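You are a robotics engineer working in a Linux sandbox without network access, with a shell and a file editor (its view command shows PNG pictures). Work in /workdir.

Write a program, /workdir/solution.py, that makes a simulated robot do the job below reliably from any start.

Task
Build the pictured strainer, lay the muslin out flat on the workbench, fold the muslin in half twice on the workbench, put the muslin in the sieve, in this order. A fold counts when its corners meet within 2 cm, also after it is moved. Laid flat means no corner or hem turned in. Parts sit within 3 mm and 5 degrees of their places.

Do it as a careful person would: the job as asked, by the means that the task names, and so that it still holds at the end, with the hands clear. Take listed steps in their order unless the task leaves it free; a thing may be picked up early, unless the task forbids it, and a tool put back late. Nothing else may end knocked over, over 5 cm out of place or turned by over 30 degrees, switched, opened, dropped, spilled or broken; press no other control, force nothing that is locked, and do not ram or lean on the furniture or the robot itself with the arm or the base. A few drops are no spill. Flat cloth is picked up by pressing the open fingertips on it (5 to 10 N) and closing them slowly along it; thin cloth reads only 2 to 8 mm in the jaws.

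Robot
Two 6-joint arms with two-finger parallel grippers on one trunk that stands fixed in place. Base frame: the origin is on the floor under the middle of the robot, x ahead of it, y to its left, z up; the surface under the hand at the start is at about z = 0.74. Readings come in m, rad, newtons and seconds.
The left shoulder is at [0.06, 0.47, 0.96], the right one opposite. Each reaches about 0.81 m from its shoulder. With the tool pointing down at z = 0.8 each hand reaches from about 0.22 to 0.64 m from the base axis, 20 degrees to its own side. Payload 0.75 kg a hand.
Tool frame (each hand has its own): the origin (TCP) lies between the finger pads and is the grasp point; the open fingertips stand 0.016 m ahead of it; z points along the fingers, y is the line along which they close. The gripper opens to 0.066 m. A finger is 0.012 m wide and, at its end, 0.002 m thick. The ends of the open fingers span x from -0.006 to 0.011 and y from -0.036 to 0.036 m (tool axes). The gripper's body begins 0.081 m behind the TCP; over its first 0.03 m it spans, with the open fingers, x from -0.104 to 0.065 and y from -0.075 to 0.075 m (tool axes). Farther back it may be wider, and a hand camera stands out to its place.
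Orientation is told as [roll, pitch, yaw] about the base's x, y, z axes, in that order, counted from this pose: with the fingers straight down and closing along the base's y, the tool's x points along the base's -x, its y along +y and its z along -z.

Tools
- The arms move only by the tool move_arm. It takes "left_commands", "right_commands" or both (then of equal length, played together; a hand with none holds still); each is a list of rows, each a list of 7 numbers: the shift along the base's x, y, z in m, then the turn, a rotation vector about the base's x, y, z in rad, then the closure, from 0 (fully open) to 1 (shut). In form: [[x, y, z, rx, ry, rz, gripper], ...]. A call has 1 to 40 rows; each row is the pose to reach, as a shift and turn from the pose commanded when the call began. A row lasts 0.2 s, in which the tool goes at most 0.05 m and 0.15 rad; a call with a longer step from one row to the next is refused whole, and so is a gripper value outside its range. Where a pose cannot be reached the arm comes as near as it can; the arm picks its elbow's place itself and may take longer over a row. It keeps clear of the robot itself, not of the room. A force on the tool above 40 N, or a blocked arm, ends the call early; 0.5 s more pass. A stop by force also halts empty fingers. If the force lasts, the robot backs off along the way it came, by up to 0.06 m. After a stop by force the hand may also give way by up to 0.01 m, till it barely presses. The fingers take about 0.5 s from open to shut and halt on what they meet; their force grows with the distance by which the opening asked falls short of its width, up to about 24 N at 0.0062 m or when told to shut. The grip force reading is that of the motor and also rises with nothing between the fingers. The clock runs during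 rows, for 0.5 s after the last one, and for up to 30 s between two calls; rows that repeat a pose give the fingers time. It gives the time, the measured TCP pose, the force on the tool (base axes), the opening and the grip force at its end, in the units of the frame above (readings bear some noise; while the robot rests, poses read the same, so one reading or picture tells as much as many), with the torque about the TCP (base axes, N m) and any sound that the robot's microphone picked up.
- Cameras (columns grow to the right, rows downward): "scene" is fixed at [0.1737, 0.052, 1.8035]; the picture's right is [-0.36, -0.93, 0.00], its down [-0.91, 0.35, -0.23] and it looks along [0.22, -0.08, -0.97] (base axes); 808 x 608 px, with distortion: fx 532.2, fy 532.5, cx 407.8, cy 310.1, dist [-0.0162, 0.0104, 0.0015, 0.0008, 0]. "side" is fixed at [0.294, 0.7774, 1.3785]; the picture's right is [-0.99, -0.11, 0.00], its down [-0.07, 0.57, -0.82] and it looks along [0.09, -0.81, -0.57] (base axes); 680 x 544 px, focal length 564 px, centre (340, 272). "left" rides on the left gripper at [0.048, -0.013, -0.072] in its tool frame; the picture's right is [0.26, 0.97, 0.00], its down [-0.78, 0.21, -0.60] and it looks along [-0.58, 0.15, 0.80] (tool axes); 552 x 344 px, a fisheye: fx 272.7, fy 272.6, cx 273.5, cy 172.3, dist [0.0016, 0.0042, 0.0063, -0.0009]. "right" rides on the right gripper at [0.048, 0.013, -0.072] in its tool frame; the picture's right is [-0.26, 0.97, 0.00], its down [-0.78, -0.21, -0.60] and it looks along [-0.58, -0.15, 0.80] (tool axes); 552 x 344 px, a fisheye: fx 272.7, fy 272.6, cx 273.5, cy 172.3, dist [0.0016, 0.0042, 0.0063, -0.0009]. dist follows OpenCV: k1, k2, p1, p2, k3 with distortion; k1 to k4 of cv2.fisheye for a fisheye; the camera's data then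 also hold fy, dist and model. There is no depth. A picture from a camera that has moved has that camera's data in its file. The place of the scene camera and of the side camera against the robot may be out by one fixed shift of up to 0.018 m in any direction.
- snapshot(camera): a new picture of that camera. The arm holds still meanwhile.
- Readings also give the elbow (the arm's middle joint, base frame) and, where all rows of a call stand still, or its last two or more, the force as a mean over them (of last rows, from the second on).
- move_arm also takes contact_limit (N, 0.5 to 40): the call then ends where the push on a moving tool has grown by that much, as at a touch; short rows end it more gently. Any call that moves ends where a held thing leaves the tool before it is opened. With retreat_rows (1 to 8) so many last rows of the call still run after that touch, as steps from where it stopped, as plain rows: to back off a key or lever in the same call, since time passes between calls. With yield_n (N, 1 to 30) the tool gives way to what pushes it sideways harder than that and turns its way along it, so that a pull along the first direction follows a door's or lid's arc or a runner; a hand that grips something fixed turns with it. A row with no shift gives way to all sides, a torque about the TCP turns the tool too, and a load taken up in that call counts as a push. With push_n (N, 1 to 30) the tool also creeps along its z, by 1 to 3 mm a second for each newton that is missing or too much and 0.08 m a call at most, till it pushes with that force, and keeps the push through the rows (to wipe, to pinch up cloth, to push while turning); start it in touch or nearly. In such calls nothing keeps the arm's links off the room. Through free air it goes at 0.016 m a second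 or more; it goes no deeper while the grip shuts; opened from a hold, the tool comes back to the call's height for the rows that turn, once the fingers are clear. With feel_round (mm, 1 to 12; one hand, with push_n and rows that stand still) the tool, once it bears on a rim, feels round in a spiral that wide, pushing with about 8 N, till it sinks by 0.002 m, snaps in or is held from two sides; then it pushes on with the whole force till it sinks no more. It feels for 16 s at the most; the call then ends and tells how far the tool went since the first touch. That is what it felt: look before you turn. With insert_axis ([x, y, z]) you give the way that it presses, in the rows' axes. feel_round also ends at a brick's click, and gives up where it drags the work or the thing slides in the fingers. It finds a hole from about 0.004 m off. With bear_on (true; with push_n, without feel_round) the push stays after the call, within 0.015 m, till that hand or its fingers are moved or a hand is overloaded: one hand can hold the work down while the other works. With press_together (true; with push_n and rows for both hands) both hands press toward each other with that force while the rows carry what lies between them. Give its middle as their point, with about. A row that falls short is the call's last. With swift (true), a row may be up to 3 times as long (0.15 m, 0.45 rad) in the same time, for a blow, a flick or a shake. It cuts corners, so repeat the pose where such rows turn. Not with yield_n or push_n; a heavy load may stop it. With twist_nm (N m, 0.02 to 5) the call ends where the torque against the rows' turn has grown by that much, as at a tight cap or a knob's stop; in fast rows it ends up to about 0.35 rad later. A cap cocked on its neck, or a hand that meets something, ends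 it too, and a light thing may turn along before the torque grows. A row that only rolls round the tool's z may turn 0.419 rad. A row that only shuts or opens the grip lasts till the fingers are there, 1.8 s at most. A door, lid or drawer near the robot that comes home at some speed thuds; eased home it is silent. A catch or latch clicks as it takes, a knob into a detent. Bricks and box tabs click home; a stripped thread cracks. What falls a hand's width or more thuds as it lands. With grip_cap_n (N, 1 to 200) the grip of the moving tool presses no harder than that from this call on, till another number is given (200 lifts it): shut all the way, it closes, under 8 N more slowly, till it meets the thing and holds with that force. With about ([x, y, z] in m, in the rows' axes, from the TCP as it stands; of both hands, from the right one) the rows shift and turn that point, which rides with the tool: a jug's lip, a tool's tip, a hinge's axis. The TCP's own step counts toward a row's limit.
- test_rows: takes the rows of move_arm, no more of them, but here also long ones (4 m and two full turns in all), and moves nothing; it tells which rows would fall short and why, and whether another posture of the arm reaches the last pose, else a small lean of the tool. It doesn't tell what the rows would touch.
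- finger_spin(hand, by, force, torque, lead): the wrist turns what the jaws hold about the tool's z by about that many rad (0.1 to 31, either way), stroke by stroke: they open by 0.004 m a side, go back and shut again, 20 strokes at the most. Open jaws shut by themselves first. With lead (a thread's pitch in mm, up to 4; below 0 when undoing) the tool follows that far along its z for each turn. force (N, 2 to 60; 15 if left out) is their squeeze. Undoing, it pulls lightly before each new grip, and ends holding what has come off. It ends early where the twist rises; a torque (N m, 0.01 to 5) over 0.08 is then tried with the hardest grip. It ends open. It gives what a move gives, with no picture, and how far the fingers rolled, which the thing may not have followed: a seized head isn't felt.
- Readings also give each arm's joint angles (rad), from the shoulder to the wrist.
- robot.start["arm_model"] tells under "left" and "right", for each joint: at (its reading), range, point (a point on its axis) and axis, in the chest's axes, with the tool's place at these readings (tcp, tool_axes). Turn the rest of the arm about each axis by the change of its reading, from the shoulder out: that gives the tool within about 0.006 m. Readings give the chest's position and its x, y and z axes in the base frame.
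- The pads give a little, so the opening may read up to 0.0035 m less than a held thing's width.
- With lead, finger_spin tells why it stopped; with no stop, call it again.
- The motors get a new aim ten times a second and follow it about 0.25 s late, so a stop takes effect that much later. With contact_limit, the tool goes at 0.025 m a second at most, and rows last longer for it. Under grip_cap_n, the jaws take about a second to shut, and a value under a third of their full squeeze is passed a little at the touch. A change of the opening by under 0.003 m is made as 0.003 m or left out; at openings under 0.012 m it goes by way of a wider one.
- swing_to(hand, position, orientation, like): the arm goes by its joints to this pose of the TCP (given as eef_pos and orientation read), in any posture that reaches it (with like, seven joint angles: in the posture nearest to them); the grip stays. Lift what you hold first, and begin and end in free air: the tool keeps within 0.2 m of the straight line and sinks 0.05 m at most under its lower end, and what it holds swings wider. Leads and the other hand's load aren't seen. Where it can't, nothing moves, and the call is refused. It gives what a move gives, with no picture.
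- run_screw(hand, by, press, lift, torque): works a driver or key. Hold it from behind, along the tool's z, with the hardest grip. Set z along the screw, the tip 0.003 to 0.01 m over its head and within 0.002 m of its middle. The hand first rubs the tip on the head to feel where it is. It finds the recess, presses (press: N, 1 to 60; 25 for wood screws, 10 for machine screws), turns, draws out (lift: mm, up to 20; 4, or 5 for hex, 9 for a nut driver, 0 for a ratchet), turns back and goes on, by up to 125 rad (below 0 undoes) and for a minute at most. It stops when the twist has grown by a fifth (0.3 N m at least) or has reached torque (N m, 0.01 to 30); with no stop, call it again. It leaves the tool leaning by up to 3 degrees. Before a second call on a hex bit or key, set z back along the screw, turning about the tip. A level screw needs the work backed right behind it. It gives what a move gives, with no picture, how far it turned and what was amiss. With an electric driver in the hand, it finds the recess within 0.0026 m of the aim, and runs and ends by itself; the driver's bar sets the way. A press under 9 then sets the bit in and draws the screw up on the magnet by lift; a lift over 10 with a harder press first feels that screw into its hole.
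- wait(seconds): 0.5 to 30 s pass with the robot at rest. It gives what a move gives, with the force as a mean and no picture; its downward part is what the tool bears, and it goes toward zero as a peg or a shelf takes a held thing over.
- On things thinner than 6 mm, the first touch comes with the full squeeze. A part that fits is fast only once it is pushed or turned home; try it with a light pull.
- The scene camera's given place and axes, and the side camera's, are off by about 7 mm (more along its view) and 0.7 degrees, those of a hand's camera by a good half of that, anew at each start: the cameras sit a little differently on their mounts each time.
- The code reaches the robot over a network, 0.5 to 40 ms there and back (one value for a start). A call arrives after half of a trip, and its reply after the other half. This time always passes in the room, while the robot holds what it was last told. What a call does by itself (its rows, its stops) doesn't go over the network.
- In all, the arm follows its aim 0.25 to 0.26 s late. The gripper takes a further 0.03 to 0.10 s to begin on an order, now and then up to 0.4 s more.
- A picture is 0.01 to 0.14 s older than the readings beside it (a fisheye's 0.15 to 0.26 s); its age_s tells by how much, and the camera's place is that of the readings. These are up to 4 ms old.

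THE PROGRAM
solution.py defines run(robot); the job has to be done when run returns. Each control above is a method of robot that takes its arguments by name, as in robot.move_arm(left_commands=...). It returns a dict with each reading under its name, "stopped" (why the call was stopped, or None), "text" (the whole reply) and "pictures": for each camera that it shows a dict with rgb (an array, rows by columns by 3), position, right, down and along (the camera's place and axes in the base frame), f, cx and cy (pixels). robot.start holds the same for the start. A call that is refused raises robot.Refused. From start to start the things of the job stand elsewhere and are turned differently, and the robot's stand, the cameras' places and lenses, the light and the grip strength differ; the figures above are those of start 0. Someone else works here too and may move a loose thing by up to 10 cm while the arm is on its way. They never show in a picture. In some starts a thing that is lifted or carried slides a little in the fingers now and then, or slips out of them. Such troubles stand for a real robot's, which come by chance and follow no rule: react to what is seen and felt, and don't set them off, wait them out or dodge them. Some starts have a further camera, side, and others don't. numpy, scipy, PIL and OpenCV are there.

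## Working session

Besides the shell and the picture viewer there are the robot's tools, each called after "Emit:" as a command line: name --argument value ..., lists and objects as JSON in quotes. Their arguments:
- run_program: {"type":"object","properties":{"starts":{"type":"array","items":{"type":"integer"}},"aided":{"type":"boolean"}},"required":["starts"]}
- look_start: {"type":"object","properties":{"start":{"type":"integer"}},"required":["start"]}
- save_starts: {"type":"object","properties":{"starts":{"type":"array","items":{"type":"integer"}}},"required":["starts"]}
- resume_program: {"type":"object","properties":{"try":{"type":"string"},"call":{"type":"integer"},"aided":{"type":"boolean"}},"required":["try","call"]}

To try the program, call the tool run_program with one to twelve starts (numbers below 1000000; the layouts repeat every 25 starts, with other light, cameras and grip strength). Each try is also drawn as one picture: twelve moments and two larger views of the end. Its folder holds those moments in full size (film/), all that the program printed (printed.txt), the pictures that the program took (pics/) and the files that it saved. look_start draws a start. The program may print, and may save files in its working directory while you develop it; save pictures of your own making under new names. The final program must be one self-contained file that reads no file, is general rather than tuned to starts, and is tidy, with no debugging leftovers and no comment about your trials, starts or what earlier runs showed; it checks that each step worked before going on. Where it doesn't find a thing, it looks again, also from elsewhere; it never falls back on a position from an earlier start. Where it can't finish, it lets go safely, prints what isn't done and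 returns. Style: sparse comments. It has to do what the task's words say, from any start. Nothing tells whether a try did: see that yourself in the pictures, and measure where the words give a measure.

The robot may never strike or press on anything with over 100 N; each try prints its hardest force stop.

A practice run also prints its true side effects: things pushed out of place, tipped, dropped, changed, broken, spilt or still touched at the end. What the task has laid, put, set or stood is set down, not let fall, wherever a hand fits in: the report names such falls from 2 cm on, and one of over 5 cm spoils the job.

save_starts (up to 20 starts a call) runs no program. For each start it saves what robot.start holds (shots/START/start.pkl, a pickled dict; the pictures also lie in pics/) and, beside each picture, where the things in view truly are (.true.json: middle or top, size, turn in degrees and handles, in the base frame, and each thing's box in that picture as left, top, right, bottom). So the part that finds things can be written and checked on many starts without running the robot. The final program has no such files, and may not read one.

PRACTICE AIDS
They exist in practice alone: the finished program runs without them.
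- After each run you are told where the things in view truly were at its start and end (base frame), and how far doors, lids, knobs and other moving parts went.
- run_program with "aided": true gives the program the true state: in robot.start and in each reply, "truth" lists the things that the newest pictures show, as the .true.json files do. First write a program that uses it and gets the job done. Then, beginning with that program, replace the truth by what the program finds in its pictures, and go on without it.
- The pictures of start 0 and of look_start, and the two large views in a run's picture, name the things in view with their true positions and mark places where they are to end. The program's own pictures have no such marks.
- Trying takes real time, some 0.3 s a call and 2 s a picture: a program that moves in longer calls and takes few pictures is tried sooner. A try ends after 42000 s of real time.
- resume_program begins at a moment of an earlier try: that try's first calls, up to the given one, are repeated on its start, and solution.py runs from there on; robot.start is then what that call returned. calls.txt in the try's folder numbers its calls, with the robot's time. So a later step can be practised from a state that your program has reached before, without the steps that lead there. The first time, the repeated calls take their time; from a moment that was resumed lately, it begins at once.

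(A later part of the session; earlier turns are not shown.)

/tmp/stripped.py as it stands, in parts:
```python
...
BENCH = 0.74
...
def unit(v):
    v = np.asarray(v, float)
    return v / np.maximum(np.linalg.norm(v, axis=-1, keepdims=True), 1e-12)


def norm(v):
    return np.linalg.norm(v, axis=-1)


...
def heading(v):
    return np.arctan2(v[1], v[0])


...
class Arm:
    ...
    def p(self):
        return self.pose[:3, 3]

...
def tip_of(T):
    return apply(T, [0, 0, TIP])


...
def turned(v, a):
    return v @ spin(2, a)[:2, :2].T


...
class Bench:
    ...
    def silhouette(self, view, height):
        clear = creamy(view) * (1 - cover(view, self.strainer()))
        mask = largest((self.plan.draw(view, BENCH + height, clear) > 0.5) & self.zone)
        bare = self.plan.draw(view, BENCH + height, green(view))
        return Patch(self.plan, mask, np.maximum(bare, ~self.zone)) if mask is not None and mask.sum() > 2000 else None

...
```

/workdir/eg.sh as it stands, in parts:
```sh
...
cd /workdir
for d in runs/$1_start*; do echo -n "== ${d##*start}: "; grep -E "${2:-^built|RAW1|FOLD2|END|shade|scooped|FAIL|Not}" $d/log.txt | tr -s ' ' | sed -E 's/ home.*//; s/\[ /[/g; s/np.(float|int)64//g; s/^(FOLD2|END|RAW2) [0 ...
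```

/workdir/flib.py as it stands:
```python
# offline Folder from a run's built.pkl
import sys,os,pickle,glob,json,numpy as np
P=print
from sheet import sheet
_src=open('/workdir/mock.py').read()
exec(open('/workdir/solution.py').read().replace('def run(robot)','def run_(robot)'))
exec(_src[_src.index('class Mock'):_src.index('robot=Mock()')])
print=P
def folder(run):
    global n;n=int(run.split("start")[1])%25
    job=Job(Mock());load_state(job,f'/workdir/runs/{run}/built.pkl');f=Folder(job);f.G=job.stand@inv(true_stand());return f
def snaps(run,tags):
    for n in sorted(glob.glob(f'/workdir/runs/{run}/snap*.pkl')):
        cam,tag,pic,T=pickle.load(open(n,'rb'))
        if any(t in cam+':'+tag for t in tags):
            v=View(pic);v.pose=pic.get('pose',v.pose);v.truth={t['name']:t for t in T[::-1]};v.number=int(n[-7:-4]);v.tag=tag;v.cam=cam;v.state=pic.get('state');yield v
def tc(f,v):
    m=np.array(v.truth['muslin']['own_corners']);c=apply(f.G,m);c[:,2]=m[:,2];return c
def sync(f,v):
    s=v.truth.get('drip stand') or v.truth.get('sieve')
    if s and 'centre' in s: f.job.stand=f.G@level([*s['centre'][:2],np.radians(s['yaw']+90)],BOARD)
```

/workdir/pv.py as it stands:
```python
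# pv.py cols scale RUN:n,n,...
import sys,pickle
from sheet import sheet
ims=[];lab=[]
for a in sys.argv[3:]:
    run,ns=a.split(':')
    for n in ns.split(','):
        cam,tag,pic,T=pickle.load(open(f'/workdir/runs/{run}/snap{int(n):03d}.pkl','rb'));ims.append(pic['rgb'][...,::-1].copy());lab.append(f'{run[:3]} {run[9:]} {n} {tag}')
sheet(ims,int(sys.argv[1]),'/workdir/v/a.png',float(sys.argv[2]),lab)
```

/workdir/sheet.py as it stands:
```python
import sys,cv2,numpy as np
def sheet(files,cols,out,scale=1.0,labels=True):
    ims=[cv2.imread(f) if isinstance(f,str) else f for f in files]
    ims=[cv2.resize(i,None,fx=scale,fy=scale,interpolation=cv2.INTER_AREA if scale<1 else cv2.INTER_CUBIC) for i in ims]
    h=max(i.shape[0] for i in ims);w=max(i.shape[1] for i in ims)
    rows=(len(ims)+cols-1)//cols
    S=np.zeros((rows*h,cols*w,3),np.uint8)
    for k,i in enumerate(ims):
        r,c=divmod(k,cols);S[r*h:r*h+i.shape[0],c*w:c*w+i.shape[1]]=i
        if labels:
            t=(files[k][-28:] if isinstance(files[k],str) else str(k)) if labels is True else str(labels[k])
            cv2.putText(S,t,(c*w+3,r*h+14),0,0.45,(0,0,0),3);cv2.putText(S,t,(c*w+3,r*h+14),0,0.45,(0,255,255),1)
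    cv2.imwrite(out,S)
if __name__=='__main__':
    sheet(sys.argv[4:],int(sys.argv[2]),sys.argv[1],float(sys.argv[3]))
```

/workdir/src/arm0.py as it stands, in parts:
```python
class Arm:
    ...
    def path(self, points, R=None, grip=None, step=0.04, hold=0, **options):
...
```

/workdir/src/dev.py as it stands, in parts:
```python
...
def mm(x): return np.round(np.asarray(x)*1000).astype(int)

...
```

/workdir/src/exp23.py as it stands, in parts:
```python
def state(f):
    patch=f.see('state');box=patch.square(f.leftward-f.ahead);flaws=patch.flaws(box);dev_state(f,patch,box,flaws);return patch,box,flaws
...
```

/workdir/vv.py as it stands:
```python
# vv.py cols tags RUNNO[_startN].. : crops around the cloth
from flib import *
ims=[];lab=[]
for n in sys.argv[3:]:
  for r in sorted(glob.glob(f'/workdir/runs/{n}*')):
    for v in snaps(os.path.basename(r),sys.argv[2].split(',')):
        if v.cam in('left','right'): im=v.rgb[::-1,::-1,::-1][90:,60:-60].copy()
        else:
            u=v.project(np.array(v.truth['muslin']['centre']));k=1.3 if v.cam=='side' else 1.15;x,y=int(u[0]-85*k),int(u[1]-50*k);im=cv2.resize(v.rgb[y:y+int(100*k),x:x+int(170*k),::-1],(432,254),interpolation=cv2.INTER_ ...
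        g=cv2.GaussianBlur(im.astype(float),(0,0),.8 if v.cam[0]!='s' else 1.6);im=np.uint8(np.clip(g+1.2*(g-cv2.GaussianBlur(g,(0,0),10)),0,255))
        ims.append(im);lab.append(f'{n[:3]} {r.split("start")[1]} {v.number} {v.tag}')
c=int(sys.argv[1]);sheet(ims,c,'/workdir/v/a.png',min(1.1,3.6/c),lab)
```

View /workdir/v/a.png

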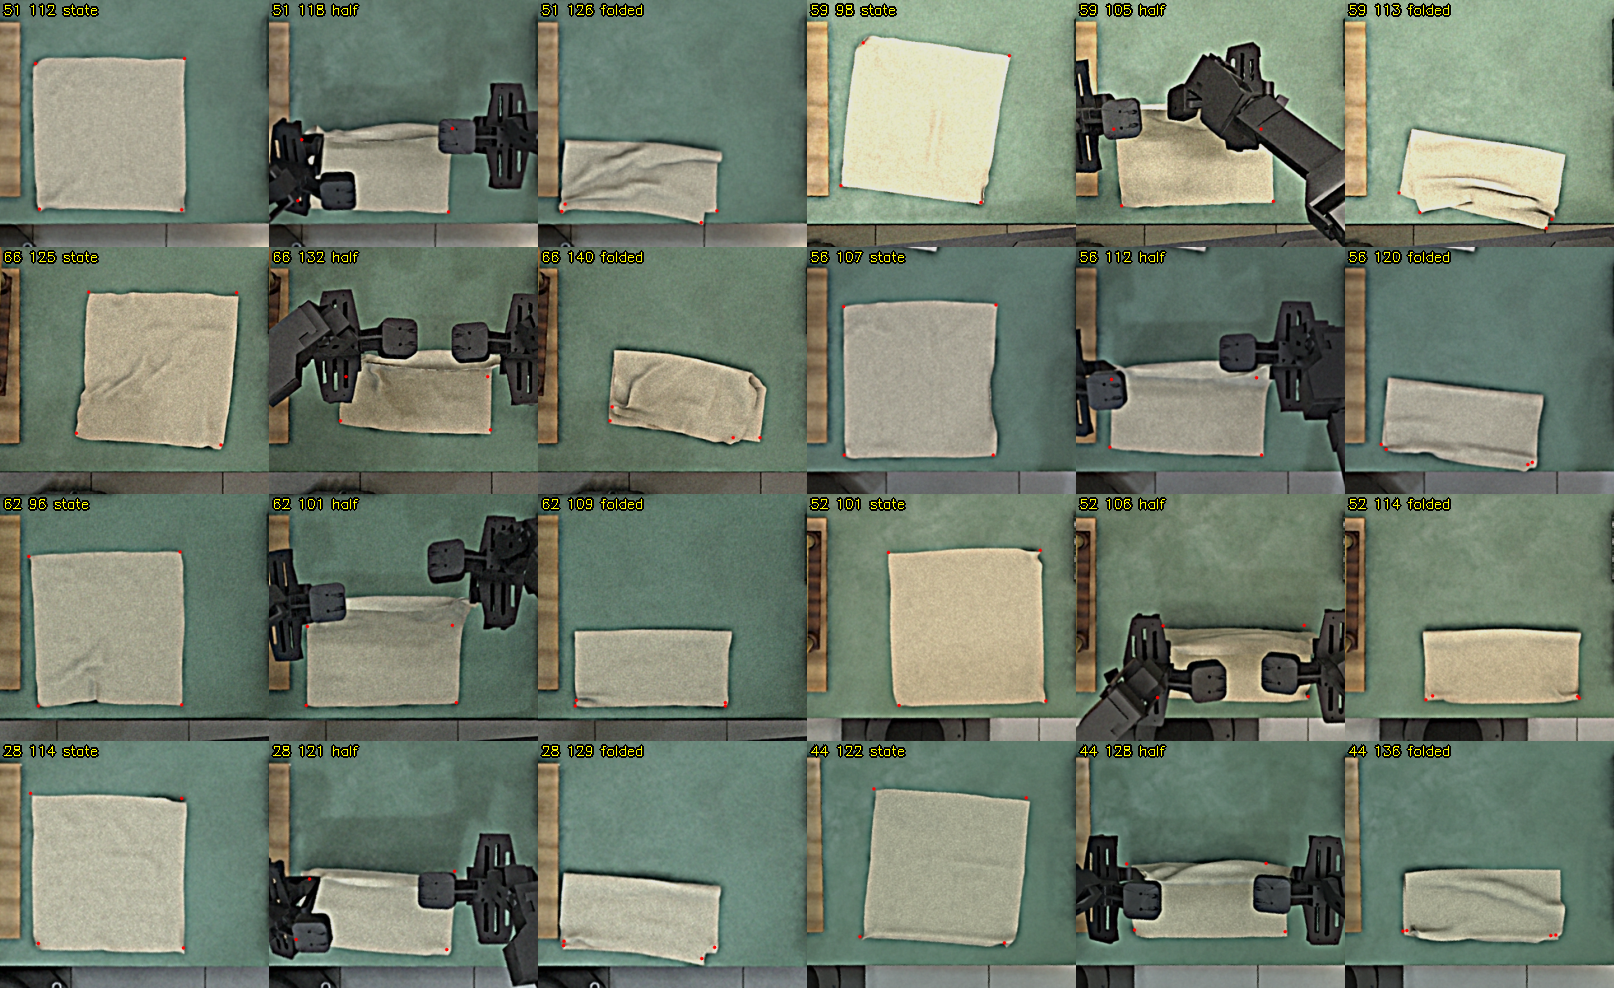

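```bash
cd /workdir && for d in runs/07[67]_start*; do echo -n "${d##*start}: "; awk '/^  pinch/{p=p $0} /^state/{p=""} /^  half/{h=$0} /^RAW1/{print p "|" h "|" $0; exit}' $d/log.txt | tr -s ' ' | sed -E 's/ # [0-9]+//g; s/\[ /[/g; s/off \[[^]]*\]//; s/z \[.*//'; echo; done | grep -v '^$' | cut -c1-200; ls runs | cut -d_ -f1 | uniq | tr '\n' ' '; cat src/reach.py
```

```text
27:  pinch H0 l1.9 t21 s-5 r2.3 t14 s5| half [16 0] lead [-6 -5] w -1 |RAW1 289 L [-9 -10] R [10 7] 
28:  pinch H0 l2.0 t13 s7 r1.5 t18 s5| half [11 1] lead [1 -12] w 10 |RAW1 479 L [8 -1] R [-20 23] 
30:  pinch H0 l1.8 t14 s-5 r1.8 t13 s5| half [0 0] lead [2 8] w -15 |RAW1 292 L [-2 -2] R [9 0] 
33:  pinch H0 l1.5 t12 s-5 r1.5 t9 s5| half [0 1] lead [1 -4] w 2 |RAW1 412 L [12 -4] R [-3 17] 
36:  pinch H0 l2.1 t15 s-5 r1.8 t11 s5| half [23 3] lead [-7 4] w -11 |RAW1 346 L [-2 4] R [11 12] 
39:  pinch H0 l1.9 t24 s-5 r1.6 t8 s5| half [14 2] lead [-8 6] w -6 |RAW1 552 L [-1 3] R [14 10] 
41: 
44:  pinch H0 l1.7 t11 s-5 r2.2 t4 s5| half [2 1] lead [15 12] w -22 |RAW1 527 L [1 -7] R [-1 9] 
50:  pinch H0 l1.6 t16 s-5 r1.8 t9 s5| half [0 0] lead [2 -8] w -6 |RAW1 475 L [18 -3] R [10 7] 
51:  pinch H0 l2.2 t26 s18 r1.8 t17 s5| half [2 0] lead [-4 -10] w 13 |RAW1 410 L [-14 6] R [-21 27] 
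52:  pinch H0 l1.9 t6 s-5 r1.9 t4 s5| half [1 5] lead [4 1] w 2 |RAW1 381 L [7 -12] R [3 2] 
54:  pinch H0 l2.0 t9 s-5 r2.4 t19 s5| half [7 0] lead [20 20] w -12 |RAW1 455 L [1 -9] R [0 13] 
56:  pinch H0 l1.5 t15 s1 r1.5 t2 s5| half [0 0] lead [9 -4] w -3 |RAW1 397 L [-9 -9] R [-4 8] 
57:  pinch H0 l2.2 t14 s-5 r2.2 t11 s5| half [2 0] lead [-3 0] w -18 |RAW1 343 L [-10 -3] R [7 14] 
59:  pinch H0 l1.5 t4 s18 r1.9 t19 s-12| half [0 0] lead [-3 3] w -23 |RAW1 376 L [-34 -37] R [16 -10] 
60:  pinch H0 l2.2 t17 s-5 r1.9 t4 s5| half [0 0] lead [1 13] w -4 |RAW1 357 L [-7 -4] R [2 10] 
62:  pinch H0 l2.1 t8 s-5 r1.6 t10 s5| half [0 0] lead [-10 -4] w -10 |RAW1 422 L [9 -2] R [-6 1] 
63: 
65: 
66:  pinch H0 l1.8 t12 s-5 r1.8 t5 s5| half [14 0] lead [52 35] w -3 |RAW1 514 L [25 -4] R [0 48] 
003 004 005 006 007 008 009 010 011 012 013 014 015 016 017 018 019 020 021 022 023 024 025 026 027 028 029 030 031 032 033 034 035 036 037 038 039 040 041 042 043 044 045 046 047 048 049 050 051 052 053 054 055 056 057 058 059 060 061 062 063 064 065 066 067 068 069 070 071 072 073 074 075 076 077 

# The hand as boxes in the tool's frame: fingers, knuckles, rail, both camera mounts and wrist.
HAND_BOXES = np.array([[[-0.011, -0.024, -0.025], [0.011, 0.024, -0.005]], [[-0.022, -0.05, -0.081], [0.022, 0.05, -0.03]],
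                       [[-0.037, -0.075, -0.115], [0.037, 0.075, -0.081]], [[0.0, -0.028, -0.1], [0.066, 0.028, -0.06]],
                       [[-0.108, -0.03, -0.14], [0.0, 0.03, -0.078]], [[-0.04, -0.045, -0.24], [0.04, 0.045, -0.115]]])
HAND_PLAY = np.array([0, 0, 0, 0, 0.013, 0.003])
HAND_CORNERS = np.array([[box[i, 0], box[j, 1], box[k, 2]] for box in HAND_BOXES for i in (0, 1) for j in (0, 1) for k in (0, 1)])


def tilted(yaw, tilt):
    """Orientations with the fingers turned by yaw about the vertical and then swung out by the level vector tilt."""
    yaw, tilt = np.atleast_1d(yaw), np.atleast_2d(tilt)
    return rot(at(tilt[:, ::-1] * [1, -1], 0.0)) @ rot(yaw[:, None] * UP) @ DOWN


def yaw_and_tilt(T):
    tilt = unit(T[:2, 2]) * np.arccos(np.clip(-T[2, 2], -1, 1))
    return heading(DOWN @ tilted(0.0, tilt)[0].T @ -T[:3, 0]), tilt


def tip_of(T):
    return apply(T, [0, 0, TIP])


def rocked(T, e, angle):
    """T turned about its fingertips so that the finger on the side of e goes down."""
    R = rot(angle * np.cross(UP, e)) @ T[:3, :3]
    return frame(R, tip_of(T) - TIP * R[:, 2])


def span_at(height):
    """How far out from the shoulder the wrist gets at a height above it."""
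    steep = HIGH[1] + KINK - 0.02
    drop = UPPER * np.cos(steep) - height
    hanging = UPPER * np.sin(steep) + np.sqrt(np.maximum(FORE ** 2 - drop ** 2, 0))
    return np.where(drop > 0.04, hanging, np.sqrt(np.maximum(0.596 ** 2 - height ** 2, 0)))


def gap_to(T, points):
    local = apply(inv(T), points[norm(points - T[:3, 3]) < 0.3])[:, None]
    beyond = np.maximum(HAND_BOXES[:, 0] - local, local - HAND_BOXES[:, 1])
    return (norm(np.maximum(beyond, 0)) + np.minimum(beyond.max(-1), 0) - HAND_PLAY).min(initial=1.0)


def clearance(T, points):
    """How far a hand stays from the bench, from the robot's own stand and from some points."""
    x, _, z = apply(T, HAND_CORNERS[8:]).T
    return min(gap_to(T, points), z.min() - BENCH + 0.004, np.maximum(x - 0.172, z - 0.89).min())


def forearms_gap(arms, poses):
    lines = [np.linspace(*arm.chain(arm.ik(T))[0][1:], 9) for arm, T in zip(arms, poses)]
    return min(gap_to(poses[0], lines[1]) - 0.04, gap_to(poses[1], lines[0]) - 0.04, norm(lines[0][:, None] - lines[1]).min() - 0.08)


def hand_gaps(first, second):
    """For all pairs of two hands' poses, the widest gap that a plane between them leaves."""
    line = second[0, :3, 3] - first[0, :3, 3]
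    if norm(line[:2]) > 0.4:
        return np.ones((len(first), len(second)))
    turn, rise = (a.ravel() for a in np.meshgrid(heading(line) + np.arange(-0.9, 1, 0.3), np.arange(-0.9, 1, 0.225)))
    normals = at((toward(turn) * np.cos(rise)).T, np.sin(rise))
    a, b = (np.float32((HAND_CORNERS @ T[:, :3, :3].transpose(0, 2, 1) + T[:, None, :3, 3]) @ normals.T) for T in (first, second))
    return (b.min(1)[None] - a.max(1)[:, None]).max(-1)


class Wish:
    """A place for the fingertips with the yaw and tilt that would suit best.

    With level the closing line stays level; work gives the poses that the hand will take there, which must be free too."""

    def __init__(self, tip, yaw, tilt, level=False, last=None, turns=(-1.2, 1.2), flip=False, work=lambda T: [T]):
        self.tip, self.yaw, self.tilt = tip, yaw, np.asarray(tilt, float)
        self.level, self.last, self.turns, self.flip, self.work = level, last, turns, flip, work


class Hands:
    """Leads the fingertips along paths, turning and leaning the hands as reach and obstacles demand."""

    def __init__(self, rig, obstacles):
        self.rig, self.obstacles = rig, obstacles

    def options(self, arm, wish):
        """Poses for a wish with their costs and shortfalls, the cheapest first."""
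        bearing, tilt = arm.bearing(wish.tip), wish.tilt
        yaw = np.clip(wish.yaw, bearing - 2.65, bearing + 2.65)
        step = 0.1 if wish.level else 0.2
        yaws = yaw + step * np.arange(round(wish.turns[0] / step), round(wish.turns[1] / step) + 1)
        yaws = np.r_[yaws, [bearing] * int(yaws[0] < bearing < yaws[-1]), *[yaws + a for a in (-np.pi, np.pi) if wish.flip]]
        yaws = yaws[np.abs(yaws - bearing) < 2.7]
        if wish.level:
            yaws, leans = (g.ravel() for g in np.meshgrid(yaws, np.arange(-0.95, 0.96, 0.05)))
            tilts = toward(yaws).T * leans[:, None]
        else:
            tilts = [lean * toward(bearing + np.arange(-1.2, 1.21, 0.2)).T for lean in np.arange(0.1, 1.7, 0.1)]
            tilts += [tilt + r * toward(np.arange(8) * np.pi / 4).T for r in (0.1, 0.25)]
            tilts = np.vstack([tilt, [0, 0], *tilts] + ([wish.last[1]] if wish.last else []))
            yaws, tilts = np.repeat(yaws, len(tilts)), np.tile(tilts, (len(yaws), 1))
        R = tilted(yaws, tilts)
        pads = wish.tip - TIP * R[:, :, 2] + 0.005 * np.abs(R[:, 2, :1]) * UP
        wrist = pads - R @ (PAD + [0, 0, HAND]) - arm.shoulder
        short = np.maximum(norm(wrist[:, :2]) - np.minimum(span_at(wrist[:, 2] - 0.035 * wish.level), span_at(wrist[:, 2]) - 0.012 * wish.level), 0)
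        pads -= short[:, None] * at(unit(wrist[:, :2]), 0.0)
        cost = np.abs(wrap(yaws - yaw, np.pi)) + 0.6 * (np.abs(yaws - yaw) > np.pi / 2) + norm(tilts - tilt) + 100 * short + arm.awkward(R, pads)
        if wish.last:
            cost += 0.5 * np.abs(yaws - wish.last[0]) + 0.7 * norm(tilts - wish.last[1])
        best = np.argsort(cost)[:400]
        poses = np.tile(np.eye(4), (len(best), 1, 1))
        poses[:, :3, :3], poses[:, :3, 3] = R[best], pads[best]
        return cost[best], poses, short[best]

    def stances(self, wishes, strict=False):
        """Poses for one or both hands that keep clear of things and of each other."""
        arms = self.rig.arms
        costs, poses, shorts = zip(*(self.options(arm, wishes[arm]) if arm in wishes else (np.zeros(1), arm.pose[None], np.zeros(1)) for arm in arms))
        gaps = hand_gaps(*poses)
        total, rooms = costs[0][:, None] + costs[1] + 200 * np.maximum(0.014 - gaps, 0), {}
        while True:
            pair = np.unravel_index(np.argmin(total), total.shape)
            chosen = [poses[0][pair[0]], poses[1][pair[1]]]
            if not np.isfinite(total[pair]):
                raise Failure('a place is out of reach')
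            fresh = [k for k, arm in enumerate(arms) if arm in wishes and (arm, pair[k]) not in rooms]
            for k in fresh:
                work = wishes[arms[k]].work(chosen[k])
                room = rooms[arms[k], pair[k]] = min(min(clearance(T, self.obstacles), float(arms[k].reaches(T))) for T in work)
                cost = 40 * max(0.012 - room, 0) + 300 * max(0.004 - room, 0) + 2 * (room <= 0) if arms[k].reaches(chosen[k]) else np.inf
                (total.T if k else total)[pair[k]] += cost
            if not fresh:
                if pair in rooms or len(rooms) > 900:
                    break
                rooms[pair] = forearms_gap(arms, chosen)
                total[pair] += 200 * max(0.012 - rooms[pair], 0)
        if strict and (gaps[pair] < 0.007 or any(shorts[k][pair[k]] > 0.003 or rooms.get((arm, pair[k]), 1) < 0.001 for k, arm in enumerate(arms))):
            raise Failure('a place is out of reach')
        return {arm: T for arm, T in zip(arms, chosen) if arm in wishes}

    def route(self, routes):
        """Each route lists places for the fingertips and ends in a pose; gives poses in which the hands turn evenly on the way."""
        places = {arm: np.array([arm.tip, *way, tip_of(T)]) for arm, (way, T) in routes.items()}
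        marks = np.r_[0, np.cumsum(np.max([norm(np.diff(p, axis=0)) for p in places.values()], 0) + 1e-6)]
        times = np.concatenate([[0]] + [np.linspace(a, b, int(np.ceil((b - a) / 0.04)) + 1)[1:] for a, b in zip(marks, marks[1:])])
        steps = [{arm: arm.pose for arm in routes}] + [{arm: T for arm, (_, T) in routes.items()}] * (len(times) - 1)

        def attitude(arm, T):
            yaw, tilt = yaw_and_tilt(T)
            return np.r_[arm.bearing(T[:3, 3]) + wrap(yaw - arm.bearing(T[:3, 3])), tilt]

        def swept(A, B):
            return [between(A, B, t) for t in (0, 0.35, 0.7)]

        def wish(arm, i, neighbour, careful):
            first, final, last = (attitude(arm, steps[k][arm]) for k in (0, -1, neighbour))
            now = first + np.clip(1.4 * times[i] / marks[-1] - 0.15, 0, 1) * (final - first)
            now += 0.6 * careful * (last - now)
            return Wish(np.array([np.interp(times[i], marks, c) for c in places[arm].T]), now[0], now[1:], last=(last[0], last[1:]),
                        work=lambda T: swept(T, steps[neighbour][arm]) if careful else [T])

        inner = range(1, len(times) - 1)
        for i in inner:
            steps[i] = self.stances({arm: wish(arm, i, i - 1, False) for arm in routes})
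        for side in (1, -1):
            for i in inner[::-side]:
                tight = {arm: min(clearance(T, self.obstacles) for T in swept(steps[i][arm], steps[i + side][arm])) < 0.002 for arm in routes}
                if any(tight.values()):
                    steps[i] = self.stances({arm: wish(arm, i, i + side, tight[arm]) for arm in routes})
        return {arm: [step[arm] for step in steps[1:]] for arm in routes}

    def travel(self, routes, step=0.04, **options):
        return self.rig.move(self.route(routes), step, **options)
```

```bash
cd /workdir && python3 pv.py 4 0.72 077_start59:99,106,108,110,100,107,109,111 077_start51:113,119,121,123,114,120,122,124; ls runs/077_start59 runs/077_start59/film | head -30 | tr '\n' ' '
```

```text
runs/077_start59: build.txt built.pkl calls.txt film film.png log.txt pics printed.txt snap001.pkl snap002.pkl snap003.pkl snap004.pkl snap005.pkl snap006.pkl snap007.pkl snap008.pkl snap009.pkl snap010.pkl snap011.pkl snap012.pkl snap013.pkl snap014.pkl snap015.pkl snap016.pkl snap017.pkl snap018.pkl snap019.pkl snap020.pkl snap021.pkl 
```

View /workdir/v/a.png

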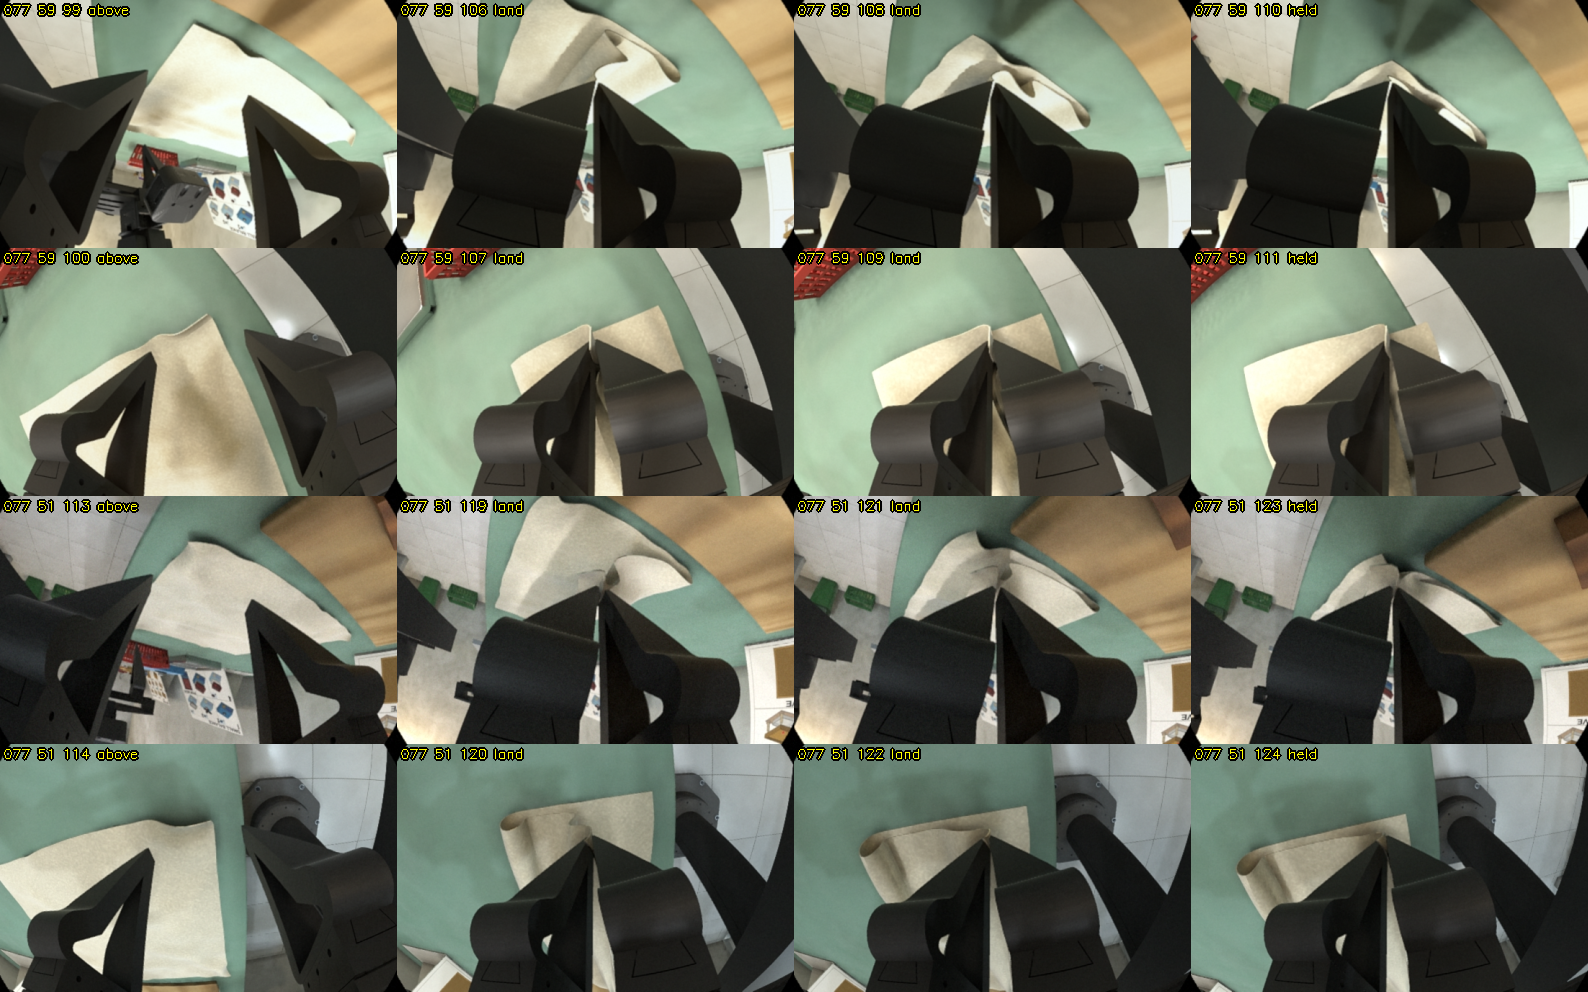

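```bash
cd /workdir && ls runs/070_start* | head -5; cat > t87.py <<'EOF'
from flib import *
rows=[]
for r in sorted(sum([glob.glob(f'/workdir/runs/{n}_start*') for n in sys.argv[1:]],[])):
    run=os.path.basename(r)
    if not os.path.exists(r+'/built.pkl'): continue
    f=folder(run);S=list(snaps(run,['half','held','raw1','folded']));k=[i for i,v in enumerate(S) if v.tag=='raw1']
    if not k: continue
    k=k[0];j=max(i for i in range(k) if S[i].tag=='half')
    c=tc(f,S[j]);o=np.argsort(c[:,2]);lo=o[:2][np.argsort(-c[o[:2],1])];hi=o[2:][np.argsort(-c[o[2:],1])]
    H=lambda v:np.array([tip_of(v.state[n]['pose']) for n in('left','right')])
    def ax(c): a=unit(c[lo[1],:2]-c[lo[0],:2]);return np.array([a,turned(a,np.pi/2)])
    h=H(S[j]);A=ax(c);nn=turned(unit(h[1,:2]-h[0,:2]),np.pi/2);st=(h[:,:2]+nn*(h[:,2:]-BENCH)-c[lo,:2])@A.T
    c1=tc(f,S[k-1]);ins=(H(S[k-1])[:,:2]-c1[lo,:2])@ax(c1).T
    v=S[k+1];sync(f,v);c2=tc(f,v);A2=ax(c2);p=f.silhouette(v,.005);rim=(p.rim-c2[lo[0],:2])@A2.T
    sp=[np.median(rim[(np.abs(rim[:,0]-s)<.02)&(rim[:,1]>.08),1]) for s in(.04,.232)];he=[np.median(rim[(np.abs(rim[:,0]-s)<.015)&(rim[:,1]<.06),1]) for s in(.05,.136,.222)]
    off=(c2[hi,:2]-c2[lo,:2])@A2.T
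    P(run[9:],'len',mm(st[:,1]),'s',mm(st[:,0]),'inset',mm(ins[:,1]),'len+inset',mm(st[:,1]+ins[:,1]),'2spine',mm(2*np.array(sp)),'hem',mm(he),'tips u',mm(off[:,1]),'s',mm(off[:,0]),'rot',round(np.degrees(heading(A2[0])-heading(A[0]))))
EOF
python3 t87.py 076 077 | tr -s ' ' | sed 's/\[ /[/g'
```

```text
27 len [256 268] s [5 -20] inset [17 20] len+inset [274 288] 2spine [239 268] hem [-7 -5 0] tips u [-8 9] s [11 -8] rot -3
28 len [244 277] s [21 -15] inset [15 10] len+inset [259 287] 2spine [260 229] hem [-7 -12 -24] tips u [8 -20] s [1 -23] rot 3
30 len [265 252] s [10 -13] inset [14 9] len+inset [279 261] 2spine [262 260] hem [-8 -10 -9] tips u [-2 9] s [2 0] rot -2
33 len [267 279] s [15 -10] inset [25 14] len+inset [292 293] 2spine [271 263] hem [-4 -2 -5] tips u [12 -1] s [5 -17] rot 7
36 len [243 231] s [2 -25] inset [12 18] len+inset [255 249] 2spine [252 255] hem [-8 -9 -7] tips u [-2 10] s [-4 -13] rot -7
39 len [250 246] s [0 -14] inset [14 14] len+inset [264 260] 2spine [257 260] hem [-11 -11 -9] tips u [-1 13] s [-3 -11] rot -4
44 len [237 232] s [-7 -36] inset [12 8] len+inset [249 240] 2spine [221 234] hem [-14 -12 -13] tips u [1 -1] s [7 -9] rot -1
50 len [258 275] s [8 -22] inset [21 12] len+inset [279 287] 2spine [263 268] hem [-5 -7 -4] tips u [18 10] s [3 -7] rot 0
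51 len [234 260] s [5 -27] inset [10 10] len+inset [244 270] 2spine [232 223] hem [-8 -8 -17] tips u [-14 -22] s [-5 -26] rot 2
52 len [256 258] s [18 -8] inset [23 15] len+inset [280 274] 2spine [250 242] hem [-5 -7 -7] tips u [7 3] s [12 -2] rot 0
54 len [240 245] s [4 -26] inset [24 10] len+inset [265 255] 2spine [240 236] hem [-6 -16 -13] tips u [0 1] s [9 -13] rot 3
56 len [255 275] s [-3 -26] inset [12 22] len+inset [267 296] 2spine [241 242] hem [-9 -15 -14] tips u [-7 -5] s [10 -8] rot -4
57 len [276 269] s [6 -27] inset [18 31] len+inset [293 299] 2spine [259 273] hem [-3 -3 1] tips u [-10 7] s [3 -14] rot -5
59 len [285 247] s [-3 -24] inset [3 28] len+inset [288 275] 2spine [239 269] hem [-19 -4 5] tips u [-25 18] s [44 6] rot -15
60 len [255 246] s [16 -11] inset [20 13] len+inset [275 258] 2spine [252 259] hem [-4 -4 -2] tips u [-7 3] s [4 -10] rot 0
62 len [265 267] s [13 -12] inset [21 17] len+inset [286 284] 2spine [266 261] hem [-3 -3 -5] tips u [9 -6] s [2 -1] rot 0
66 len [217 222] s [8 -23] inset [16 17] len+inset [234 240] 2spine [260 232] hem [-5 -9 -15] tips u [25 -5] s [1 -48] rot -3
```

```bash
cd /workdir && sed -n 120,307p src/arm.py
```

```text
        C = self.fk(self.q + self.sag(self.q) + self.bias + stuck * self.stiction * self.drag)
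        self.aim, self.synced = shifted(C, beyond * unit(C[:3, 3] - self.shoulder) - C[:3, :3] @ PAD), False

    def commands(self, poses, forces=None):
        """What to command so that the hand passes through these poses; also the joints' last goals and directions."""
        q, drag, out = self.q, np.zeros(6), []
        lead = self.ik(shifted(self.aim, self.aim[:3, :3] @ PAD), q) - q - self.sag(q) - self.bias
        lead = np.clip(lead, -self.stiction, self.stiction)
        for k, T in enumerate(poses):
            goal = self.ik(T, q + self.errors) - self.errors
            ahead = goal if forces is None else self.ik(shifted(T, 0.002 * unit(forces[k] - 1e-6 * UP)), q + self.errors) - self.errors
            drag, q = np.where(np.abs(ahead - q) > 0.001, np.sign(ahead - q), drag), np.where(np.abs(goal - q) > 0.001, goal, q)
            c = q + self.sag(q) + self.bias + np.where(drag == 0, lead, self.stiction * drag)
            C = self.fk(c if forces is None else c + self.strain(q, forces[k]))
            out.append(shifted(C, -C[:3, :3] @ PAD))
        return out, q, drag

    def row(self, T, grip):
        return np.r_[(T - self.aim)[:3, 3], rotvec(T[:3, :3] @ self.aim[:3, :3].T), grip].tolist()

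    def learn(self, start, goal, drag, gain):
        """Updates the friction model from where the joints came to rest in free air."""
        miss = gain * np.clip(goal - self.q, -0.6 * STICTION - 0.002, 0.6 * STICTION + 0.002) * (drag != 0)
        turned = (drag * self.drag < 0) * np.where(np.abs(goal - start) < 0.06, 0.5, 0.3)
        self.stiction = np.clip(self.stiction + turned * drag * miss, 0.4 * STICTION, 1.7 * STICTION)
        self.bias = np.clip(self.bias + (1 - turned) * miss, -0.01 - STICTION, 0.01 + STICTION)

    def bearing(self, p):
        return heading(np.asarray(p)[:2] - self.shoulder[:2])

    def hold(self, tip, yaw=None, lean=0.0, most=1.3):
        """Pose with the fingertips at a point and the closing line level, leaning out no more than the reach needs."""
        yaw = self.bearing(tip) if yaw is None else yaw
        out = 1.0 if abs(wrap(yaw - self.bearing(tip))) <= np.pi / 2 else -1.0
        for a in np.arange(lean, max(most, lean) + 0.001, 0.03):
            R = spin(2, yaw) @ spin(1, -out * a) @ DOWN
            T = frame(R, tip - TIP * R[:, 2])
            if self.reaches(T):
                break
        return T

    def body(self, q):
        """Balls that cover the arm and hand: middles and radii."""
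        joints, T = self.chain(q)
        t = np.linspace(0, 1, 7)[:, None]
        hand = [[0, 0, 0], [0, 0, -0.05], [0, 0, -0.1], [0, 0, -0.15], [-0.08, 0, -0.1], [0.05, 0, -0.085],
                [0, 0.055, -0.1], [0, -0.055, -0.1]]
        balls = np.vstack([joints[0] + t * (joints[1] - joints[0]), joints[1] + t * (joints[2] - joints[1]), apply(T, hand)])
        return balls, np.array([0.06] * 7 + [0.045] * 7 + [0.02, 0.04, 0.055, 0.05, 0.04, 0.025, 0.03, 0.03])

    def hides(self, eye, points, q=None):
        """Which points the arm hides from an eye."""
        balls, radii = self.body(self.q + self.errors if q is None else q)
        ray = np.asarray(points) - eye
        t = np.clip((balls - eye) @ ray.T / np.sum(ray * ray, -1), 0, 1)
        return np.any(norm(eye + t[..., None] * ray - balls[:, None]) < radii[:, None], 0)


class Rig:
    """Moves the arms and takes pictures."""

    def __init__(self, robot):
        self.robot = robot
        self.left, self.right = self.arms = Arm('left', robot.start), Arm('right', robot.start)
        self.scene_pose, self.halted = None, False

    def other(self, arm):
        return self.left if arm is self.right else self.right

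    def take(self, reply):
        for arm in self.arms:
            arm.read(reply)
        return reply

    def play(self, plans, grips=None, forces=None, gain=0.8, **options):
        """Plays one pose a row for each arm in plans; grips and forces give its closures and pushes by row."""
        grips, forces = grips or {}, forces or {}
        aims = {arm: arm.commands(poses, forces.get(arm)) for arm, poses in plans.items()}
        starts = {arm: arm.q for arm in plans}
        reply = self.send({arm: list(zip(aims[arm][0], grips.get(arm, [arm.grip] * len(plans[arm])))) for arm in plans}, **options)
        for arm, (_, goal, drag) in aims.items():
            free = gain and arm not in forces and not self.halted
            if free and arm.synced:
                arm.learn(starts[arm], goal, drag, gain)
            arm.drag = np.where(drag == 0, arm.drag, drag)
            if free and not arm.synced and np.all(drag[:3] != 0):
                arm.guess_aim(1.0)
        return reply

    def send(self, rows, dogged=False, swift=False):
        """Commands rows of pose and closure. It goes on after a row that falls short, and when dogged after a stop too."""
        done, count, stops, overreach = 0, len(next(iter(rows.values()))), 0, 0.0
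        while done < count:
            part, owners = {arm: [(arm.aim, arm.grip)] for arm in rows}, []
            for i in range(done, count):
                steps = [apart(part[arm][-1][0], rows[arm][i][0]) for arm in rows]
                n = int(np.ceil(max(max(d / 0.049, w / 0.147, 1e-3) for d, w in steps) / (3 if swift else 1)))
                if len(owners) + n > 40:
                    break
                for arm, way in part.items():
                    way += [(between(way[-1][0], rows[arm][i][0], j / n), rows[arm][i][1]) for j in range(1, n + 1)]
                owners += [i] * n
            commands = {arm.name + '_commands': [arm.row(*row) for row in way[1:]] for arm, way in part.items()}
            reply = self.take(self.robot.move_arm(**commands, **({'swift': True} if swift else {})))
            short = [arm for arm in rows if arm.name + ' hand out of reach' in reply['text']]
            self.halted = bool(reply['stopped'] or short)
            row = self.halted and re.search(r'row (\d+)', reply['stopped'] or reply['text'].split('out of reach')[1])
            last = min(int(row[1]), len(owners)) if row else len(owners)
            for arm, way in part.items():
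                arm.aim, arm.grip = way[last]
                if reply['stopped'] or arm in short:
                    arm.guess_aim(0.0 if reply['stopped'] else 0.5, overreach)
            done, stops = owners[last - 1] + 1, stops + bool(reply['stopped'])
            overreach = min(overreach + 0.004 * ('is stretched' in reply['text']), 0.012)
            if stops > 8 * dogged:
                break
        return reply

    def allows(self, arm, poses):
        """Whether the robot would follow these poses, which it doesn't where it comes too near itself."""
        rows = [arm.row(T, arm.grip) for T in arm.commands(poses)[0]]
        return 'would fall short' not in self.robot.test_rows(**{arm.name + '_commands': rows})['text']

    def swing(self, arm, T):
        """Goes to a pose by an absolute command, so that the commanded pose is known again."""
        aim = arm.commands([T])[0][0]
        q = arm.ik(T) * [-arm.side, 1, 1, -arm.side, 1, -arm.side]
        angles = Rotation.from_matrix(aim[:3, :3] @ DOWN).as_euler('xyz')
        self.take(self.robot.swing_to(hand=arm.name, position=aim[:3, 3].tolist(), orientation=angles.tolist(),
                                      like=np.insert(q, 2, 0.0).tolist()))
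        arm.aim, arm.synced = aim, True

    def press(self, goals, newtons, rows=3):
        """Pushes straight down with hands that bear on something at about these poses."""
        forces = -UP * np.linspace(0, newtons, rows + 1)[1:, None]
        return self.play({arm: [T] * rows for arm, T in goals.items()}, forces={arm: forces for arm in goals})

    def move(self, paths, step=0.04, grip=None, rest=0, **options):
        """Leads each arm in paths through its poses; the arms pass them together and ease into the last."""
        paths = {arm: [arm.pose, *poses] for arm, poses in paths.items()}
        count = len(next(iter(paths.values())))
        spans = [max(max(d / step, w / max(0.125, 3 * step - 0.02), 1e-6) for d, w in (apart(*p[i:i + 2]) for p in paths.values()))
                 for i in range(count - 1)]
        marks = np.r_[0, np.cumsum(spans)]
        ease = [e for e in (0.5, 0.12) if e < 0.7 * marks[-1] and e * step > 0.002]
        top = marks[-1] - (ease[0] if ease else 0)
        times = [*np.linspace(0, top, int(np.ceil(top)) + 1)[1:], *(marks[-1] - np.array([*ease[1:], 0] if ease else []))]
        times += [marks[-1]] * rest
        index = np.clip(np.searchsorted(marks, times) - 1, 0, count - 2)
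        plans = {arm: [between(p[i], p[i + 1], (t - marks[i]) / spans[i]) for i, t in zip(index, times)]
                 for arm, p in paths.items()}
        return self.play(plans, None if grip is None else {arm: [grip] * len(times) for arm in plans}, **options)

    def go(self, arm, *poses, **options):
        return self.move({arm: poses}, **options)

    def ease_down(self, arm, goal):
        """Comes down to a pose so that every joint arrives turning as it would on the further way down."""
        q = arm.ik(goal, arm.q)
        turn = arm.ik(shifted(goal, -0.012 * UP), q) - q
        turn += np.where(turn < -1e-4, -0.007, 0.007)
        return self.play({arm: [arm.fk(q - turn * t) for t in (1, 1, 1, 0.8, 0.6, 0.4, 0.25, 0.13, 0.05, 0)]}, gain=0.55)

    def settle(self, goals, within=0.001, tries=3):
        """Corrects what is left between the hands and their goals."""
        for _ in range(tries):
            off = {arm: [T] for arm, T in goals.items() if apart(arm.pose, T)[0] > within or apart(arm.pose, T)[1] > 12 * within}
            if not off:
                break
            self.move(off)

    def jaws(self, widths, rows=1, **options):
        """Opens or shuts hands to these widths, evenly over so many rows."""
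        ramps = {arm: np.linspace(arm.grip, np.clip(1 - w / GAPE, 0, 1), rows + 1)[1:] for arm, w in widths.items()}
        return self.send({arm: [(arm.aim, g) for g in ramp] for arm, ramp in ramps.items()}, **options)

    def wait(self, seconds):
        return self.take(self.robot.wait(seconds=seconds))

    def look(self, arm=None):
        """A picture from a hand's camera or the scene camera, with the camera's calibrated pose."""
        name = arm.name if arm else 'scene'
        view = View(self.robot.snapshot(camera=name)['pictures'][name])
        if arm:
            view.pose = arm.pose @ arm.mount
        elif self.scene_pose is not None:
            view.pose = self.scene_pose
        return view
```

```bash
cd /workdir && cat > t88.py <<'EOF'
from flib import *
for r in sorted(sum([glob.glob(f'/workdir/runs/{n}_start*') for n in sys.argv[1:]],[])):
    run=os.path.basename(r)
    if not os.path.exists(r+'/built.pkl'): continue
    f=folder(run);S=list(snaps(run,['half','held','raw1','folded','right:pinched','right:land','state']))
    for k in [i for i,v in enumerate(S) if v.tag=='raw1']:
        j=max(i for i in range(k) if S[i].tag=='half');m=max(i for i in range(k) if S[i].tag=='pinched');z=max(i for i in range(k) if S[i].tag=='state')
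        c=tc(f,S[j]);o=np.argsort(c[:,2]);lo=o[:2][np.argsort(-c[o[:2],1])];hi=o[2:][np.argsort(-c[o[2:],1])]
        H=lambda v:np.array([tip_of(v.state[n]['pose']) for n in('left','right')])
        sp=[norm(np.diff(H(S[i]),axis=0))[0] for i in (m,j,j+1,j+2,k-1,k)];d=[norm(np.diff(tc(f,S[i])[hi],axis=0))[0] for i in(z,m,k-1,k)]
        jump=(tc(f,S[k])-tc(f,S[k-1]))[hi]@f.bench[:3,:2]
        P(run[9:],'span',mm(sp[0]),mm(np.array(sp[1:])-sp[0]),'tips',mm(d),'jump',*mm(jump),'w',[round(S[k-1].state[n]['width']*1000,1) for n in('left','right')])
EOF
python3 t88.py 076 077 | tr -s ' ' | sed 's/\[ /[/g'
```

```text
27 span 242 [3 10 11 10 14] tips [268 252 262 252] jump [-27 -16] [-13 -7] w [1.9, 2.3]
28 span 238 [-2 4 4 6 14] tips [259 260 269 248] jump [4 6] [-33 29] w [2.0, 1.5]
30 span 250 [-1 4 9 10 12] tips [272 266 271 271] jump [-20 -1] [-12 -1] w [1.8, 1.8]
33 span 243 [1 6 7 8 13] tips [264 252 261 246] jump [-18 8] [-21 23] w [1.5, 1.5]
36 span 234 [5 14 13 14 18] tips [253 251 266 261] jump [-20 1] [-9 5] w [2.1, 1.8]
39 span 249 [-1 7 -1 -2 -2] tips [268 257 255 258] jump [-22 2] [-8 -3] w [1.9, 1.6]
44 span 247 [-7 2 0 2 2] tips [259 258 259 257] jump [-18 -3] [-15 -1] w [1.7, 2.2]
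50 span 240 [3 13 12 12 15] tips [267 256 266 263] jump [-3 -2] [-8 1] w [1.6, 1.8]
51 span 235 [3 13 14 16 21] tips [254 264 277 250] jump [-7 1] [-38 28] w [2.3, 1.8]
52 span 244 [-1 3 6 6 11] tips [262 253 260 260] jump [-14 -10] [-12 -10] w [1.9, 1.9]
54 span 237 [2 6 10 8 20] tips [255 247 257 247] jump [-33 5] [-14 17] w [2.0, 2.0]
56 span 246 [3 8 9 12 17] tips [266 258 269 254] jump [-18 -14] [-27 2] w [1.5, 1.5]
57 span 238 [-2 7 8 9 13] tips [264 247 256 254] jump [-23 1] [-20 3] w [2.2, 2.2]
59 span 248 [4 7 11 11 13] tips [252 262 270 237] jump [-35 -41] [-17 -9] w [1.3, 1.9]
60 span 239 [6 13 13 13 19] tips [267 256 268 259] jump [-28 -9] [-12 -1] w [2.2, 1.9]
62 span 237 [6 13 14 13 16] tips [256 252 266 266] jump [-12 0] [-24 0] w [2.1, 1.6]
66 span 236 [2 4 5 7 20] tips [258 251 259 223] jump [7 3] [-20 44] w [1.8, 1.8]
```

```bash
cd /workdir && cat > t89.py <<'EOF'
from flib import *
for r in sorted(sum([glob.glob(f'/workdir/runs/{n}_start*') for n in sys.argv[1:]],[])):
    run=os.path.basename(r)
    if not os.path.exists(r+'/built.pkl'): continue
    f=folder(run);S=list(snaps(run,['half','scene:held2','raw1','raw2','folded','right:pinched','scene:rolled']))
    k=[i for i,v in enumerate(S) if v.tag=='raw2']
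    if not k: continue
    k=k[0];a=max(i for i in range(k) if S[i].tag=='raw1');j=max(i for i in range(a) if S[i].tag=='half')
    c=tc(f,S[j]);o=np.argsort(c[:,2]);lo=o[:2][np.argsort(-c[o[:2],1])];hi=o[2:][np.argsort(-c[o[2:],1])];o=[lo[0],hi[0],hi[1],lo[1]]
    m=max(i for i in range(k) if S[i].tag=='pinched');z=max(i for i in range(k) if S[i].tag=='folded')
    H=lambda v:tip_of(v.state['right']['pose'])
    c=tc(f,S[z])[o];al=unit(c[3,:2]-c[0,:2]);A=np.array([turned(al,np.pi/2),-al])
    rel=lambda v,p:mm((tc(f,v)[o][:,:2]-p[:2])@A.T)
    P(run[9:],'w',round(S[m].state['right']['width']*1000,1),'flat',*rel(S[z],H(S[m]))[2:],'pinched',*rel(S[m],H(S[m]))[2:],'held',*rel(S[k-1],H(S[k-1])),'after',*rel(S[k],H(S[k-1]))[2:],'l0 moved',rel(S[k],c[0])[0])
EOF
python3 t89.py 076 077 | tr -s ' ' | sed 's/\[ /[/g'; python3 vv.py 4 right:held2 076 077
```

```text
27 w 1.9 flat [-81 -22] [-90 -31] pinched [-54 -26] [-59 -34] held [-86 33] [-92 26] [-20 -57] [-96 -65] after [-20 -54] [-96 -60] l0 moved [6 -9]
28 w 2.0 flat [-61 -8] [-41 -31] pinched [-40 13] [-17 -14] held [-61 35] [-51 34] [-44 37] [-23 -6] after [-47 44] [-17 12] l0 moved [-1 -8]
30 w 2.2 flat [-49 -34] [-58 -34] pinched [-36 -18] [-42 -29] held [-59 35] [-62 33] [-40 -2] [-46 -14] after [-56 49] [-60 40] l0 moved [1 -6]
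33 w 2.8 flat [-80 -11] [-78 -28] pinched [-76 -20] [-66 -33] held [-79 31] [-68 28] [-81 -16] [-71 -27] after [-85 30] [-85 26] l0 moved [2 -4]
36 w 8.3 flat [-44 -21] [-54 -35] pinched [-45 -15] [-43 -29] held [-58 33] [-59 37] [-58 -1] [-57 -7] after [-53 21] [-50 25] l0 moved [-1 -2]
39 w 2.8 flat [-56 -26] [-69 -37] pinched [-46 -26] [-47 -39] held [-68 29] [-70 32] [-54 -23] [-55 -35] after [-62 24] [-71 24] l0 moved [-5 1]
44 w 2.2 flat [-49 -27] [-48 -36] pinched [-28 -33] [-13 -35] held [-47 55] [-54 57] [-13 26] [-41 8] after [-9 17] [-42 35] l0 moved [-1 -18]
50 w 1.8 flat [-48 -25] [-58 -32] pinched [-36 -21] [-53 -24] held [-62 38] [-47 36] [-37 -11] [-86 -101] after [-39 22] [-86 -101] l0 moved [0 -8]
51 w 2.8 flat [-82 -7] [-60 -34] pinched [-67 -16] [-42 -24] held [-83 27] [-97 36] [-74 23] [-36 27] after [-80 22] [-60 33] l0 moved [-3 -7]
52 w 3.0 flat [-55 -32] [-58 -34] pinched [-55 -22] [-41 -27] held [-61 35] [-54 24] [-61 -18] [-45 -23] after [-61 29] [-55 28] l0 moved [0 0]
54 w 3.2 flat [-42 -20] [-43 -33] pinched [-31 -14] [-30 -31] held [-62 33] [-74 26] [-37 2] [-31 -31] after [-33 31] [-34 29] l0 moved [-1 -1]
56 w 1.9 flat [-50 -31] [-44 -39] pinched [-43 -25] [-33 -23] held [-55 51] [-70 50] [-45 31] [-37 -20] after [-44 60] [-40 38] l0 moved [3 -12]
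57 w 2.0 flat [-72 -16] [-78 -30] pinched [-63 -15] [-58 -32] held [-76 35] [-84 35] [-38 19] [-59 19] after [-45 24] [-65 42] l0 moved [0 -8]
59 w 2.2 flat [-65 -36] [-83 -30] pinched [-46 -42] [-61 -36] held [-69 31] [-89 -6] [-46 32] [-36 21] after [-56 36] [-53 26] l0 moved [-12 4]
60 w 2.2 flat [-58 -23] [-61 -33] pinched [-49 -26] [-47 -39] held [-60 34] [-66 35] [-49 -14] [-36 -50] after [-63 26] [-42 -2] l0 moved [2 -5]
62 w 3.1 flat [-67 -26] [-61 -27] pinched [-64 -21] [-54 -21] held [-66 37] [-57 34] [-71 -2] [-57 -15] after [-68 34] [-62 30] l0 moved [-1 -5]
66 w 2.2 flat [-51 15] [-46 -33] pinched [-49 5] [-24 -25] held [-58 41] [-28 45] [-56 13] [-25 -23] after [-59 14] [-33 15] l0 moved [0 -3]
```

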